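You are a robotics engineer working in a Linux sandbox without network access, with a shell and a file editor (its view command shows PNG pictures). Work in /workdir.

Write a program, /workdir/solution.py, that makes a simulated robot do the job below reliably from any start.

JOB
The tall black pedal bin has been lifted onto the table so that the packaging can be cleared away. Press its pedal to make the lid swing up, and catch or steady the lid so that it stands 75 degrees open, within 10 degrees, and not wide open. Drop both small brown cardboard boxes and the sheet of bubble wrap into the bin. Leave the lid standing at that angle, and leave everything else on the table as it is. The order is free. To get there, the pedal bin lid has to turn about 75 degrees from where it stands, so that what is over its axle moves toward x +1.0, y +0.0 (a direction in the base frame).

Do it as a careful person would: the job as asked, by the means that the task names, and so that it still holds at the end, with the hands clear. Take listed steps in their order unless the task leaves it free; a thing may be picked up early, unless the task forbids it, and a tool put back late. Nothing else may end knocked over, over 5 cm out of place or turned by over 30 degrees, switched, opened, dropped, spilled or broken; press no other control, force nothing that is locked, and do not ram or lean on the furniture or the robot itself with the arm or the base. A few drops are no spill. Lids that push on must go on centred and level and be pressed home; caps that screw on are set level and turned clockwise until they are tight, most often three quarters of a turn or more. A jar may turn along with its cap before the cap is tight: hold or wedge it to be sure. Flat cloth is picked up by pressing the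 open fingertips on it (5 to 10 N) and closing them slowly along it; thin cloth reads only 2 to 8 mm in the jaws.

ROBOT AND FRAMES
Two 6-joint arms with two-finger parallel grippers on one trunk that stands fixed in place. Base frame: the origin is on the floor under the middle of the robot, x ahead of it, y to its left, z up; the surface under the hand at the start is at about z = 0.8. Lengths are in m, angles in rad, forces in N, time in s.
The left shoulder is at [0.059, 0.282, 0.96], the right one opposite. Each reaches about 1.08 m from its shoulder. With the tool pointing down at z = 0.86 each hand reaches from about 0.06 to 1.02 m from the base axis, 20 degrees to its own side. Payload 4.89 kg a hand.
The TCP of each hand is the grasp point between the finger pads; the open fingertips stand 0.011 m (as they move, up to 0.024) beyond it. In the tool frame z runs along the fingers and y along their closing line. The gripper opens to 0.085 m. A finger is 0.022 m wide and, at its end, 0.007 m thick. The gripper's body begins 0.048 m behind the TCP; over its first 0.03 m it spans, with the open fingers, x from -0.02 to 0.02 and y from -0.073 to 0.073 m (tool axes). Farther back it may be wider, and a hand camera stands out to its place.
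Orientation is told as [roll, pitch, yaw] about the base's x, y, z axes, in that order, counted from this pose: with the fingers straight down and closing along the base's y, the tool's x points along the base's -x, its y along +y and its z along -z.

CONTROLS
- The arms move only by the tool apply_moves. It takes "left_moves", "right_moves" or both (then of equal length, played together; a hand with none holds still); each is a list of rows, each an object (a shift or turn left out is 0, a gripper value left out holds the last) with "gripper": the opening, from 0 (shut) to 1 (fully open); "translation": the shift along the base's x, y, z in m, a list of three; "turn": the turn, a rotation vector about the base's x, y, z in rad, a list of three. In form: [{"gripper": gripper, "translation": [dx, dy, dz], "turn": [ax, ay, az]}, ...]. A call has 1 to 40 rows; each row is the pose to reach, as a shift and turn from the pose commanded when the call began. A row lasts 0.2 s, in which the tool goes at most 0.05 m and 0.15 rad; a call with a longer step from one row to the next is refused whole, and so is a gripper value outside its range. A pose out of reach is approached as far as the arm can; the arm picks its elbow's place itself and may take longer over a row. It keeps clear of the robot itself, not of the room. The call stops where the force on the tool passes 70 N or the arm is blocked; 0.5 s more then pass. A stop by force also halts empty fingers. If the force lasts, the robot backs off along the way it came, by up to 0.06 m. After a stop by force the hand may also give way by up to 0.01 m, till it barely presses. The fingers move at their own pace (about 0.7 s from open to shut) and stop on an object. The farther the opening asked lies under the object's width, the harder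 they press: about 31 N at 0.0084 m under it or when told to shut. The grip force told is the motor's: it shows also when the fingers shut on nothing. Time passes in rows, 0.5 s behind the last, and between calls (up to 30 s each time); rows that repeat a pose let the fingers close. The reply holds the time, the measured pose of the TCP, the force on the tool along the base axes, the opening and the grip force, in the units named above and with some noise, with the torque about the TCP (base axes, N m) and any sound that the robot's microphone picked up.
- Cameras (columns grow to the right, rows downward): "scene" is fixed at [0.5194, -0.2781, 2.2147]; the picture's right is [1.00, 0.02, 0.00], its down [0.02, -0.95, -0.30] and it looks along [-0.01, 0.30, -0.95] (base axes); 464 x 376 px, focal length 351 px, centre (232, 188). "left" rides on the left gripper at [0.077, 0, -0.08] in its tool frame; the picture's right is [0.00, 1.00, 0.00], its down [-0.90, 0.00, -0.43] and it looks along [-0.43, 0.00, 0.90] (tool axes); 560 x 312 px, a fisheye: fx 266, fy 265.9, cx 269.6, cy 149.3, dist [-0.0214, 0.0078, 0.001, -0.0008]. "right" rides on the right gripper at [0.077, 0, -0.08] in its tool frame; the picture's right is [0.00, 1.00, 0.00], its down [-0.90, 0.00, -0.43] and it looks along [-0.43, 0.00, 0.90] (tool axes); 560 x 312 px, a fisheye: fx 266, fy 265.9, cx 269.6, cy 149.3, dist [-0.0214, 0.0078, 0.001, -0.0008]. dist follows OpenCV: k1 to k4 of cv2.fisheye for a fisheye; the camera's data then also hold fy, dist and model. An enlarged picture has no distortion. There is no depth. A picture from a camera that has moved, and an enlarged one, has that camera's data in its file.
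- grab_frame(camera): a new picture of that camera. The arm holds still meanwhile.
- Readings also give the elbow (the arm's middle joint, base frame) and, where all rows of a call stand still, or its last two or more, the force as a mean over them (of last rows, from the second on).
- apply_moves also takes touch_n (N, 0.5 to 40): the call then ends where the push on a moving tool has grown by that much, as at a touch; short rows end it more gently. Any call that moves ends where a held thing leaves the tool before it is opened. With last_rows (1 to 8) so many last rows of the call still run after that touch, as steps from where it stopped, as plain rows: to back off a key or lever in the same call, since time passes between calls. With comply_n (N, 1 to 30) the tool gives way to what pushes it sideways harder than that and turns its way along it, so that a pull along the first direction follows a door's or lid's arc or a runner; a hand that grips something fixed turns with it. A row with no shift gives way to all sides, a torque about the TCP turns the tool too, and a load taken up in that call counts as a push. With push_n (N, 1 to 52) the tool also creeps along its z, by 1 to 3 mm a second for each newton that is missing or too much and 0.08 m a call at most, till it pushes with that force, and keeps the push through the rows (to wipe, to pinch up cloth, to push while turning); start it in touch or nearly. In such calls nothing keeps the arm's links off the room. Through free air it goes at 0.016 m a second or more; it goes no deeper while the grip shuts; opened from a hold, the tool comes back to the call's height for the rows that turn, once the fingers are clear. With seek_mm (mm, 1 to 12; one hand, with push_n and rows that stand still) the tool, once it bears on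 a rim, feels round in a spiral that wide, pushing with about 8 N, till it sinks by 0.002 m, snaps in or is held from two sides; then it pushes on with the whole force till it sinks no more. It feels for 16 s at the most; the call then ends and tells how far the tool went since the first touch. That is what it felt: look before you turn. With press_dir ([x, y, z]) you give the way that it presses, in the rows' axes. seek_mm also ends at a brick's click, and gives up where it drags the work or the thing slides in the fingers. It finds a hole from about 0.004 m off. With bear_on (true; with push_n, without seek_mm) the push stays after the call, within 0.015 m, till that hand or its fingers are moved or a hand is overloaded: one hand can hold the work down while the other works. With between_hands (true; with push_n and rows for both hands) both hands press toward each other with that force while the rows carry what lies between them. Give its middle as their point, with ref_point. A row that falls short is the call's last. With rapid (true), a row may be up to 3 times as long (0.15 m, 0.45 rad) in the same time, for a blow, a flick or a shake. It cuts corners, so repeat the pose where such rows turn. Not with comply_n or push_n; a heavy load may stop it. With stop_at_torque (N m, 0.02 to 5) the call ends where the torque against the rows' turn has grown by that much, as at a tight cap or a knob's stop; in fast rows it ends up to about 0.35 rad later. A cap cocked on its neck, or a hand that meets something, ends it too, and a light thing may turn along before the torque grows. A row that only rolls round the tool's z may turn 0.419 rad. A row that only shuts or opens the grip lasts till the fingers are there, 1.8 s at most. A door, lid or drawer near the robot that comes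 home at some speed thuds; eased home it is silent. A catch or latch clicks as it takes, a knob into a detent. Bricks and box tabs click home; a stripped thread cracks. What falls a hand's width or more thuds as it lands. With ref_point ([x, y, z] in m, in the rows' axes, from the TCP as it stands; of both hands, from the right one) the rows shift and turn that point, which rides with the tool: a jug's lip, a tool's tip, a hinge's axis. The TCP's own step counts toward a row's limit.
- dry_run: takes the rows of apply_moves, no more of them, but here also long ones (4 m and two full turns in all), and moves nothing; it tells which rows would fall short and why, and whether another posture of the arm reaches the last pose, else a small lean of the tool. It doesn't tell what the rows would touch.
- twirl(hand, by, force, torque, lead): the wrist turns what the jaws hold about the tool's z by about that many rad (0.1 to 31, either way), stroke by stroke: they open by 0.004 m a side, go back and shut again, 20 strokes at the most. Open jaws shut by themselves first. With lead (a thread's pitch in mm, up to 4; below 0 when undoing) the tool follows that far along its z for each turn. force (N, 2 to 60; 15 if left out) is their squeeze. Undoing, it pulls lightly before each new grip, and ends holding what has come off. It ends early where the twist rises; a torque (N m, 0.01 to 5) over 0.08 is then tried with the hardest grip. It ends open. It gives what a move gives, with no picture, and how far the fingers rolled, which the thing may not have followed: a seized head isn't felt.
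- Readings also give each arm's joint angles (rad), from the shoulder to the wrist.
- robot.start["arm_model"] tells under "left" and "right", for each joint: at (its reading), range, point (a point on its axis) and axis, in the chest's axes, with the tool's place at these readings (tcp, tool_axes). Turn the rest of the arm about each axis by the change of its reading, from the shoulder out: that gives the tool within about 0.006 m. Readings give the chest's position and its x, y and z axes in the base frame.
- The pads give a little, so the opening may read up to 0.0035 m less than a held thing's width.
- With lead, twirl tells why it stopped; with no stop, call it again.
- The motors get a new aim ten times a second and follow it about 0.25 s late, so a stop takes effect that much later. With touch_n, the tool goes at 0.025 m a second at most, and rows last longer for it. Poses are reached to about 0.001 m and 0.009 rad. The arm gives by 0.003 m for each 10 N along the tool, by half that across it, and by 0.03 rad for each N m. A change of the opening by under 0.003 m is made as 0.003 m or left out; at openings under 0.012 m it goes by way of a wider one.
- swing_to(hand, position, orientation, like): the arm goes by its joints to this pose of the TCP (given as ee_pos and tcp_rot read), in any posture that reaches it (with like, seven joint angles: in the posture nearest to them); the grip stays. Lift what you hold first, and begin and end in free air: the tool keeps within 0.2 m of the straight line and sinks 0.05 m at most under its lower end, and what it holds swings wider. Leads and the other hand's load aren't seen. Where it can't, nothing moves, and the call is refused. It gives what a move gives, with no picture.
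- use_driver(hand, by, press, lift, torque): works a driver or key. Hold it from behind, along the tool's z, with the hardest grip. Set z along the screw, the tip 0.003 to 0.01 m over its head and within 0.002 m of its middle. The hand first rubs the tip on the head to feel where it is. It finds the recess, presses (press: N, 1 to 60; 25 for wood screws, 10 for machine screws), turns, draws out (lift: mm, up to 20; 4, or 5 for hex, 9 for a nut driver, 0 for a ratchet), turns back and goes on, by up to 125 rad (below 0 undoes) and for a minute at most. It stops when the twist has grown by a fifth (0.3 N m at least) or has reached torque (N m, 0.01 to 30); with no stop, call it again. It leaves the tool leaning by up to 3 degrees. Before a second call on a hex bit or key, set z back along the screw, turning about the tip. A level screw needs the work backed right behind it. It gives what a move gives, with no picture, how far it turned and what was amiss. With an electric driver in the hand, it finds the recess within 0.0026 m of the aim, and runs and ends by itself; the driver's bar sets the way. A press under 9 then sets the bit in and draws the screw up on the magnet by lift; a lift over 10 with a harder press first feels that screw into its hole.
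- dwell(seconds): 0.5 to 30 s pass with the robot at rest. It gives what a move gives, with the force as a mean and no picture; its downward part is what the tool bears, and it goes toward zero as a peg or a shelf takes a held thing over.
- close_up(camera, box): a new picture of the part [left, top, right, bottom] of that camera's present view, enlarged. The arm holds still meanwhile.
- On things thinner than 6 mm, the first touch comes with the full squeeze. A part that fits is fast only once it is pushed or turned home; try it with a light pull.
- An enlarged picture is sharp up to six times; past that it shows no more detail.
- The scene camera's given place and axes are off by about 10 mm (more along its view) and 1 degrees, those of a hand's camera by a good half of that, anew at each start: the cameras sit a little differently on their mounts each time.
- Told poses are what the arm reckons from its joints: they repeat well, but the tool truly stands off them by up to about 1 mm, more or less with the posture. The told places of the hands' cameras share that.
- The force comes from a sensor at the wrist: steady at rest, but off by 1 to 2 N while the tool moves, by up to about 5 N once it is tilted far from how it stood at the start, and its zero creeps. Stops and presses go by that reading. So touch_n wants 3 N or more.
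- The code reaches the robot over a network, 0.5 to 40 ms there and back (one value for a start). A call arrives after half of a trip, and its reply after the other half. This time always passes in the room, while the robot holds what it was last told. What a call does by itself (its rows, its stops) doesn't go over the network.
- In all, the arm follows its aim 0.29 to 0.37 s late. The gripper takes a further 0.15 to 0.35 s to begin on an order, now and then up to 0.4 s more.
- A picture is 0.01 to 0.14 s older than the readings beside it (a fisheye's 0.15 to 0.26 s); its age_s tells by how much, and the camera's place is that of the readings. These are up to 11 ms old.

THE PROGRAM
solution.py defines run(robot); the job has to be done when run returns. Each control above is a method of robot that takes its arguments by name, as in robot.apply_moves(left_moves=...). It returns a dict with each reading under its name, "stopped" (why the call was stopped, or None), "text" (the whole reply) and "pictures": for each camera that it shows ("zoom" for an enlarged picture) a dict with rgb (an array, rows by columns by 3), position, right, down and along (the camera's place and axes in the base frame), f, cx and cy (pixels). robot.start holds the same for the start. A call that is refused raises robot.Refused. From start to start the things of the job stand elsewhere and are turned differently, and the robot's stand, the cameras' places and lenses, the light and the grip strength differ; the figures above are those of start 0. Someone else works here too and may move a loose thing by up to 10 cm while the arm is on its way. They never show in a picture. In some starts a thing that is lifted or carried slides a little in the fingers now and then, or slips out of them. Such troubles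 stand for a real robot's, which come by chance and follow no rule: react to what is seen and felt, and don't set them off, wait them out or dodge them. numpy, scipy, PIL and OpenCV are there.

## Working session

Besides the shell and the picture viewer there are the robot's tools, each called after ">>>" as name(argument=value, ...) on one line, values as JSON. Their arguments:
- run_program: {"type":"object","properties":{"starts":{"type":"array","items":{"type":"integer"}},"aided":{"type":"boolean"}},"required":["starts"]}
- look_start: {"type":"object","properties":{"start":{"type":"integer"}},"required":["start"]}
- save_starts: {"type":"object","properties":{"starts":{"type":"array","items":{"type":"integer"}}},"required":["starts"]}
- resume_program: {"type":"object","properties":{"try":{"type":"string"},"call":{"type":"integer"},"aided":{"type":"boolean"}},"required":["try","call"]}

Start 0 reads:
time: 0.0
left_ee_pos: [0.5129, 0.2819, 1.2302]
left_tcp_rot: [0.0, -0.002, 0.0]
left_wrist_force: [0.0, 0.0, 0.0]
left_wrist_torque: [0.0, 0.0, 0.0]
left_finger_gap: 0.0853
left_finger_force: 0.1
left_joint angles: [0.009, -0.066, 0.0, 1.41, 1.346, 1.571, 0.009]
left_elbow: [0.0321, 0.413, 1.384]
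right_ee_pos: [0.5131, -0.282, 1.2293]
right_tcp_rot: [-0.002, 0.0, 0.0]
right_wrist_force: [0.0, 0.0, 0.0]
right_wrist_torque: [0.0, 0.0, 0.0]
right_finger_gap: 0.0853
right_finger_force: 0.1
right_joint angles: [0.009, -0.066, 0.0, 1.412, 1.347, 1.573, 0.009]
right_elbow: [0.0319, -0.4131, 1.3841]
chest position: [-0.0001, -0.0, 0.96]
chest axes: [[1.0, 0.0, 0.0], [0.0, 1.0, 0.0], [0.0, 0.0, 1.0]]
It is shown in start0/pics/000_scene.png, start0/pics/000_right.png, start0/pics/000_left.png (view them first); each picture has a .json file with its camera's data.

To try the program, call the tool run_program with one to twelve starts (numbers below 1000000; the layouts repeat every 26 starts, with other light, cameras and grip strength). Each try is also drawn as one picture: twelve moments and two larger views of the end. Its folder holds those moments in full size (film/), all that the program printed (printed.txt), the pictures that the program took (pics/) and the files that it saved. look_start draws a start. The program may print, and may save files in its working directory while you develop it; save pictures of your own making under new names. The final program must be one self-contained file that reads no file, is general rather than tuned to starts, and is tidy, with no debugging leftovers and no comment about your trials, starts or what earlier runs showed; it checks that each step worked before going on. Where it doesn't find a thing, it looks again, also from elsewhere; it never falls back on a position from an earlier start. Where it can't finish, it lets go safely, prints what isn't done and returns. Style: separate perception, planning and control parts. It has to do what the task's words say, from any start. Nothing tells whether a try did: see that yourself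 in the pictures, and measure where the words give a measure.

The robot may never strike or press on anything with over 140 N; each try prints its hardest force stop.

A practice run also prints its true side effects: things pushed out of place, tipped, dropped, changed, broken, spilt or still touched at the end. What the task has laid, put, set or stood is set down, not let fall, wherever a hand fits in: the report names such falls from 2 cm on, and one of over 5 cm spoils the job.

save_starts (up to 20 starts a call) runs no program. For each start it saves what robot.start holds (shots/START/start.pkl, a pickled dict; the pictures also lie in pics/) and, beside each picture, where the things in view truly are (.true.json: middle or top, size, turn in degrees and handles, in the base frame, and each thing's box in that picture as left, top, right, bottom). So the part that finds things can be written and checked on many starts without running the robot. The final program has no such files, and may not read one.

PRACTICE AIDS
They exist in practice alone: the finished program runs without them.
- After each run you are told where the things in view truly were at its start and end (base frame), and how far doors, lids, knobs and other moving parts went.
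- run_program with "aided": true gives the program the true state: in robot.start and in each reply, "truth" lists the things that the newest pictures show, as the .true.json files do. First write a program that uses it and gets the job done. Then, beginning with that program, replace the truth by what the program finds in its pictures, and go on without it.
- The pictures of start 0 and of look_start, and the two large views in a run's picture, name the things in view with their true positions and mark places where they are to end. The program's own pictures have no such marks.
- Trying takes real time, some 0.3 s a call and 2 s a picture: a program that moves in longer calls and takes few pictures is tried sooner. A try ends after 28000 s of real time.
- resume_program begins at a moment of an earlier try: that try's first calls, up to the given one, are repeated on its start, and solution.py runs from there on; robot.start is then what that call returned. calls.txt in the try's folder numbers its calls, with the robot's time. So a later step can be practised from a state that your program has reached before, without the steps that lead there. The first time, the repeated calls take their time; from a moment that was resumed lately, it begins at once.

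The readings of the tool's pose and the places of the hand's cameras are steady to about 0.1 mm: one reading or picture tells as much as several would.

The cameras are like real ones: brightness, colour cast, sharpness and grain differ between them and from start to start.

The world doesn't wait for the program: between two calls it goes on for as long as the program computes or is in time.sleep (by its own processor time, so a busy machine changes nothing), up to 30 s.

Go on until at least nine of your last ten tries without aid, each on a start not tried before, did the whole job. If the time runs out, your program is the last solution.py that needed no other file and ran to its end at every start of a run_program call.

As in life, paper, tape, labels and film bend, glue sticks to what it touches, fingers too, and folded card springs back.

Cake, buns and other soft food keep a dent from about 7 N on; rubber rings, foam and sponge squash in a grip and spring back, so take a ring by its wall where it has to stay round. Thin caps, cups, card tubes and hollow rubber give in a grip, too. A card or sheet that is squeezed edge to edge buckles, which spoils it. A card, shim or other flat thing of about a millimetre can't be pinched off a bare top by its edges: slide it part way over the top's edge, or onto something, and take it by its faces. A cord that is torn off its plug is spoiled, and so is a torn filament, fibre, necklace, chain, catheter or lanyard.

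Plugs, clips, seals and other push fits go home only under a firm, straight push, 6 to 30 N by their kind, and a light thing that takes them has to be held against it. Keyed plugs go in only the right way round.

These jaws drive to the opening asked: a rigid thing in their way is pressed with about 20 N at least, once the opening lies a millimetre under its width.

```bash
cd /workdir; ls -laR . | head -50; cat start0/pics/*.json; nproc; free -g; python3 -V
```

```text
.:
total 16
drwxr-xr-x  4 agent agent 4096 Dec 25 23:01 .
drwxr-xr-x 22 root  root  4096 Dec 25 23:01 ..
drwxr-xr-x  2 agent agent 4096 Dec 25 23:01 pics
drwxr-xr-x  3 agent agent 4096 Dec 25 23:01 start0

./pics:
total 8
drwxr-xr-x 2 agent agent 4096 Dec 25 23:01 .
drwxr-xr-x 4 agent agent 4096 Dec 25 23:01 ..

./start0:
total 12
drwxr-xr-x 3 agent agent 4096 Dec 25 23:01 .
drwxr-xr-x 4 agent agent 4096 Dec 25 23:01 ..
drwxr-xr-x 2 agent agent 4096 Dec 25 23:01 pics

./start0/pics:
total 784
drwxr-xr-x 2 agent agent   4096 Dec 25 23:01 .
drwxr-xr-x 3 agent agent   4096 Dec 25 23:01 ..
-rw-r--r-- 1 agent agent    271 Jan  1  1970 000_left.json
-rw-r--r-- 1 agent agent 241194 Jan  1  1970 000_left.png
-rw-r--r-- 1 agent agent    270 Jan  1  1970 000_right.json
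-rw-r--r-- 1 agent agent 232707 Jan  1  1970 000_right.png
-rw-r--r-- 1 agent agent    198 Jan  1  1970 000_scene.json
-rw-r--r-- 1 agent agent 304747 Jan  1  1970 000_scene.png
{"position": [0.4356, 0.2821, 1.3106], "right": [-0.0021, 1.0, 0.0006], "down": [0.9015, 0.0017, 0.4327], "along": [0.4327, 0.0015, -0.9015], "f": 266.0, "cx": 269.6, "cy": 149.3, "fy": 265.9, "dist": [-0.0214, 0.0078, 0.001, -0.0008], "model": "fisheye", "age_s": 0.202}{"position": [0.436, -0.2816, 1.3087], "right": [-0.0019, 1.0, -0.0006], "down": [0.902, 0.0021, 0.4316], "along": [0.4316, 0.0002, -0.902], "f": 266.0, "cx": 269.6, "cy": 149.3, "fy": 265.9, "dist": [-0.0214, 0.0078, 0.001, -0.0008], "model": "fisheye", "age_s": 0.234}{"position": [0.5194, -0.2781, 2.2147], "right": [0.9998, 0.0191, 0.0], "down": [0.0182, -0.9528, -0.3032], "along": [-0.0058, 0.3031, -0.9529], "f": 351.0, "cx": 232.0, "cy": 188.0, "age_s": 0.063}2
               total        used        free      shared  buff/cache   available
Mem:               3           0           3           0           0           3
Swap:              0           0           0
Python 3.13.15
```

View /workdir/start0/pics/000_scene.png

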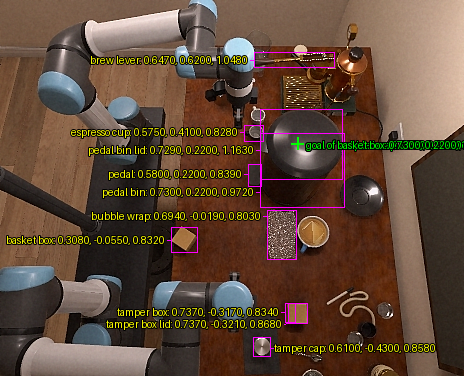

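View /workdir/start0/pics/000_left.png

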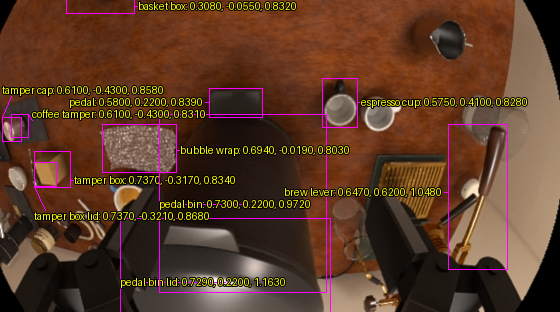

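View /workdir/start0/pics/000_right.png

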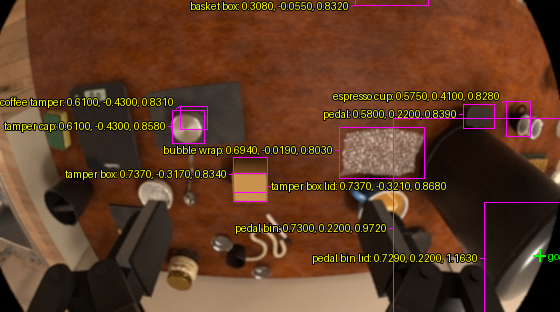

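>>> save_starts(starts=[0,1,2,3,4,5,6,7,8,9,10,11,12,13,14,15,16,17,18,19])

```text
shots/0: start.pkl, pics/000_scene.true.json, pics/000_right.true.json, pics/000_left.true.json
shots/1: start.pkl, pics/000_scene.true.json, pics/000_right.true.json, pics/000_left.true.json
shots/2: start.pkl, pics/000_scene.true.json, pics/000_right.true.json, pics/000_left.true.json
shots/3: start.pkl, pics/000_scene.true.json, pics/000_right.true.json, pics/000_left.true.json
shots/4: start.pkl, pics/000_scene.true.json, pics/000_right.true.json, pics/000_left.true.json
shots/5: start.pkl, pics/000_scene.true.json, pics/000_right.true.json, pics/000_left.true.json
shots/6: start.pkl, pics/000_scene.true.json, pics/000_right.true.json, pics/000_left.true.json
shots/7: start.pkl, pics/000_scene.true.json, pics/000_right.true.json, pics/000_left.true.json
shots/8: start.pkl, pics/000_scene.true.json, pics/000_right.true.json, pics/000_left.true.json
shots/9: start.pkl, pics/000_scene.true.json, pics/000_right.true.json, pics/000_left.true.json
shots/10: start.pkl, pics/000_scene.true.json, pics/000_right.true.json, pics/000_left.true.json
shots/11: start.pkl, pics/000_scene.true.json, pics/000_right.true.json, pics/000_left.true.json
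shots/12: start.pkl, pics/000_scene.true.json, pics/000_right.true.json, pics/000_left.true.json
shots/13: start.pkl, pics/000_scene.true.json, pics/000_right.true.json, pics/000_left.true.json
shots/14: start.pkl, pics/000_scene.true.json, pics/000_right.true.json, pics/000_left.true.json
shots/15: start.pkl, pics/000_scene.true.json, pics/000_right.true.json, pics/000_left.true.json
shots/16: start.pkl, pics/000_scene.true.json, pics/000_right.true.json, pics/000_left.true.json
shots/17: start.pkl, pics/000_scene.true.json, pics/000_right.true.json, pics/000_left.true.json
shots/18: start.pkl, pics/000_scene.true.json, pics/000_right.true.json, pics/000_left.true.json
shots/19: start.pkl, pics/000_scene.true.json, pics/000_right.true.json, pics/000_left.true.json
```

>>> save_starts(starts=[20,21,22,23,24,25])

```text
shots/20: start.pkl, pics/000_scene.true.json, pics/000_right.true.json, pics/000_left.true.json
shots/21: start.pkl, pics/000_scene.true.json, pics/000_right.true.json, pics/000_left.true.json
shots/22: start.pkl, pics/000_scene.true.json, pics/000_right.true.json, pics/000_left.true.json
shots/23: start.pkl, pics/000_scene.true.json, pics/000_right.true.json, pics/000_left.true.json
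shots/24: start.pkl, pics/000_scene.true.json, pics/000_right.true.json, pics/000_left.true.json
shots/25: start.pkl, pics/000_scene.true.json, pics/000_right.true.json, pics/000_left.true.json
```

```bash
cd /workdir; ls shots/0/pics; cat shots/0/pics/000_scene.true.json; python3 -c "
import pickle
d=pickle.load(open('shots/0/start.pkl','rb'))
for k,v in d.items():
    if k=='pictures':
        for c,p in v.items(): print(c,{a:(b.shape if hasattr(b,'shape') else b) for a,b in p.items()})
    else: print(k,repr(v)[:3000])
"; pip list 2>/dev/null
```

```text
000_left.json
000_left.png
000_left.true.json
000_right.json
000_right.png
000_right.true.json
000_scene.json
000_scene.png
000_scene.true.json
{"time_s": 0.0, "things": [{"name": "pedal", "centre": [0.58, 0.22, 0.839], "handles": [[0.577, 0.22, 0.844]], "moves": "turns", "axis": [0.0, -1.0, 0.0], "pivot": [0.825, 0.22, 0.836], "now": -0.0, "shut_open": [0.0, 6.0], "box": [248, 164, 261, 186]}, {"name": "pedal bin lid", "centre": [0.729, 0.22, 1.163], "handles": [[0.593, 0.22, 1.151]], "moves": "turns", "axis": [0.0, 1.0, 0.0], "pivot": [0.855, 0.22, 1.149], "now": -0.0, "shut_open": [0.0, 94.0], "box": [260, 109, 342, 179]}, {"name": "tamper box", "centre": [0.737, -0.317, 0.834], "size": [0.068, 0.066, 0.068], "yaw": 180.0, "tilt": 0, "foot_top_z": [0.8, 0.868], "box": [285, 303, 295, 322]}, {"name": "pedal bin", "centre": [0.73, 0.22, 0.972], "size": [0.25, 0.25, 0.345], "yaw": -90.0, "tilt": 0, "foot_top_z": [0.8, 1.145], "box": [260, 133, 344, 207]}, {"name": "bubble wrap", "centre": [0.694, -0.019, 0.803], "corners": [[0.753, -0.12, 0.803], [0.745, 0.079, 0.803], [0.645, 0.078, 0.809], [0.647, -0.117, 0.809]], "top_z": 0.809, "own_corners": [[0.645, 0.078, 0.809], [0.647, -0.117, 0.809], [0.753, -0.12, 0.803],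 [0.745, 0.079, 0.803]], "lies_open": 1.0, "box": [267, 210, 296, 259]}, {"name": "basket box", "centre": [0.308, -0.055, 0.832], "size": [0.068, 0.068, 0.064], "yaw": 59.0, "tilt": 0, "foot_top_z": [0.8, 0.864], "box": [171, 227, 197, 252]}, {"name": "brew lever", "centre": [0.647, 0.62, 1.048], "handles": [[0.587, 0.62, 1.04]], "moves": "turns", "axis": [0.0, 1.0, 0.0], "pivot": [0.859, 0.62, 1.078], "now": -0.0, "shut_open": [0.0, 62.0], "box": [254, 52, 334, 67]}, {"name": "tamper cap", "centre": [0.61, -0.43, 0.858], "size": [0.058, 0.057, 0.026], "yaw": -90.0, "tilt": 0, "foot_top_z": [0.845, 0.871], "box": [253, 337, 270, 356]}, {"name": "espresso cup", "centre": [0.575, 0.41, 0.828], "size": [0.084, 0.06, 0.056], "yaw": 180.0, "tilt": 0, "foot_top_z": [0.8, 0.856], "handles": [[0.537, 0.41, 0.837]], "box": [244, 125, 263, 141]}, {"name": "tamper box lid", "centre": [0.737, -0.321, 0.868], "handles": [[0.737, -0.349, 0.869]], "moves": "turns", "axis": [-1.0, 0.01, 0.0], "pivot": [0.737, -0.285, 0.869], "now": -0.0, "shut_open": [0.0, 150.0], "box": [288, 303, 307, 323]}, {"name": "coffee tamper", "centre": [0.61, -0.43, 0.831], "size": [0.058, 0.058, 0.05], "yaw": -90.0, "tilt": 0, "foot_top_z": [0.806, 0.856]}]}stopped None
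text 'time: 0.0\nleft_ee_pos: [0.5129, 0.2819, 1.2302]\nleft_tcp_rot: [0.0, -0.002, 0.0]\nleft_wrist_force: [0.0, 0.0, 0.0]\nleft_wrist_torque: [0.0, 0.0, 0.0]\nleft_finger_gap: 0.0853\nleft_finger_force: 0.1\nleft_joint angles: [0.009, -0.066, 0.0, 1.41, 1.346, 1.571, 0.009]\nleft_elbow: [0.0321, 0.413, 1.384]\nright_ee_pos: [0.5131, -0.282, 1.2293]\nright_tcp_rot: [-0.002, 0.0, 0.0]\nright_wrist_force: [0.0, 0.0, 0.0]\nright_wrist_torque: [0.0, 0.0, 0.0]\nright_finger_gap: 0.0853\nright_finger_force: 0.1\nright_joint angles: [0.009, -0.066, 0.0, 1.412, 1.347, 1.573, 0.009]\nright_elbow: [0.0319, -0.4131, 1.3841]\nchest position: [-0.0001, -0.0, 0.96]\nchest axes: [[1.0, 0.0, 0.0], [0.0, 1.0, 0.0], [0.0, 0.0, 1.0]]'
time 0.0
left_ee_pos [0.5129, 0.2819, 1.2302]
left_tcp_rot [0.0, -0.002, 0.0]
left_wrist_force [0.0, 0.0, 0.0]
left_wrist_torque [0.0, 0.0, 0.0]
left_finger_gap 0.0853
left_finger_force 0.1
left_joint angles [0.009, -0.066, 0.0, 1.41, 1.346, 1.571, 0.009]
left_elbow [0.0321, 0.413, 1.384]
right_ee_pos [0.5131, -0.282, 1.2293]
right_tcp_rot [-0.002, 0.0, 0.0]
right_wrist_force [0.0, 0.0, 0.0]
right_wrist_torque [0.0, 0.0, 0.0]
right_finger_gap 0.0853
right_finger_force 0.1
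right_joint angles [0.009, -0.066, 0.0, 1.412, 1.347, 1.573, 0.009]
right_elbow [0.0319, -0.4131, 1.3841]
chest position [-0.0001, -0.0, 0.96]
chest axes [[1.0, 0.0, 0.0], [0.0, 1.0, 0.0], [0.0, 0.0, 1.0]]
scene {'position': (3,), 'right': (3,), 'down': (3,), 'along': (3,), 'f': 351.0, 'cx': 232.0, 'cy': 188.0, 'age_s': 0.063, 'rgb': (376, 464, 3)}
right {'position': (3,), 'right': (3,), 'down': (3,), 'along': (3,), 'f': 266.0, 'cx': 269.6, 'cy': 149.3, 'fy': 265.9, 'dist': (4,), 'model': 'fisheye', 'age_s': 0.234, 'rgb': (312, 560, 3)}
left {'position': (3,), 'right': (3,), 'down': (3,), 'along': (3,), 'f': 266.0, 'cx': 269.6, 'cy': 149.3, 'fy': 265.9, 'dist': (4,), 'model': 'fisheye', 'age_s': 0.202, 'rgb': (312, 560, 3)}
arm_model {'left': {'at': [0.00908, -0.06685, 0.0, 1.41058, 1.34565, 1.57097, 0.00925], 'range': [[-2.96706, 2.96706], [-1.65806, 1.95477], [0.0, 0.0], [0.03491, 2.86234], [-1.15192, 4.76475], [-2.96706, 2.96706], [-3.05433, 3.05433]], 'point': [[0.06, 0.42, 0.0], [0.0588, 0.282, 0.0], [0.0588, 0.282, 0.0], [0.0316, 0.4133, 0.4241], [0.4135, 0.4098, 0.5123], [0.4123, 0.2828, 0.5123], [0.5125, 0.2819, 0.4124]], 'axis': [[0.0, 0.0, -1.0], [0.009, 1.0, 0.0], [0.0, 0.0, 0.0], [0.009, 1.0, 0.0], [-0.009, -1.0, 0.0], [1.0, -0.009, 0.0018], [-0.0018, -0.0002, 1.0]], 'slides': [False, False, False, False, False, False, False], 'tcp': [0.5128, 0.282, 0.2704], 'tool_axes': [[-1.0, -0.0003, -0.0018], [-0.0003, 1.0, 0.0002], [0.0018, 0.0002, -1.0]]}, 'right': {'at': [0.0096, -0.0658, 0.0, 1.41249, 1.3467, 1.57219, 0.00908], 'range': [[-2.96706, 2.96706], [-1.65806, 1.95477], [0.0, 0.0], [0.03491, 2.86234], [-1.15192, 4.76475], [-2.96706, 2.96706], [-3.05433, 3.05433]], 'point': [[0.06, -0.42, 0.0], [0.0587, -0.282, 0.0], [0.0587, -0.282, 0.0], [0.032, -0.4133, 0.4241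], [0.4142, -0.4096, 0.5112], [0.4129, -0.2826, 0.5112], [0.5129, -0.2818, 0.4112]], 'axis': [[0.0, 0.0, 1.0], [-0.0096, 1.0, 0.0], [0.0, 0.0, 0.0], [-0.0096, 1.0, 0.0], [0.0096, -1.0, 0.0], [-1.0, -0.0096, -0.0001], [0.0001, -0.0013, -1.0]], 'slides': [False, False, False, False, False, False, False], 'tcp': [0.513, -0.282, 0.2692], 'tool_axes': [[-1.0, -0.0005, -0.0001], [-0.0005, 1.0, -0.0013], [0.0001, -0.0013, -1.0]]}}
```

```bash
cd /workdir; mkdir -p dev; cat > dev/mont.py <<'E'
import pickle,numpy as np,cv2
for name,rng in (('a',range(0,9)),('b',range(9,18)),('c',range(18,27))):
    ims=[]
    for s in rng:
        if s>25: ims.append(np.zeros_like(ims[0]));continue
        d=pickle.load(open(f'shots/{s}/start.pkl','rb'))
        im=d['pictures']['scene']['rgb'].copy()
        im=cv2.resize(im,(600,486),interpolation=cv2.INTER_CUBIC)
        cv2.putText(im,str(s),(5,25),0,0.9,(255,255,0),2)
        ims.append(im)
    M=np.vstack([np.hstack(ims[i*3:i*3+3]) for i in range(3)])
    cv2.imwrite(f'dev/m_{name}.png',M[...,::-1])
E
python3 dev/mont.py
```

```text
(no output)
```

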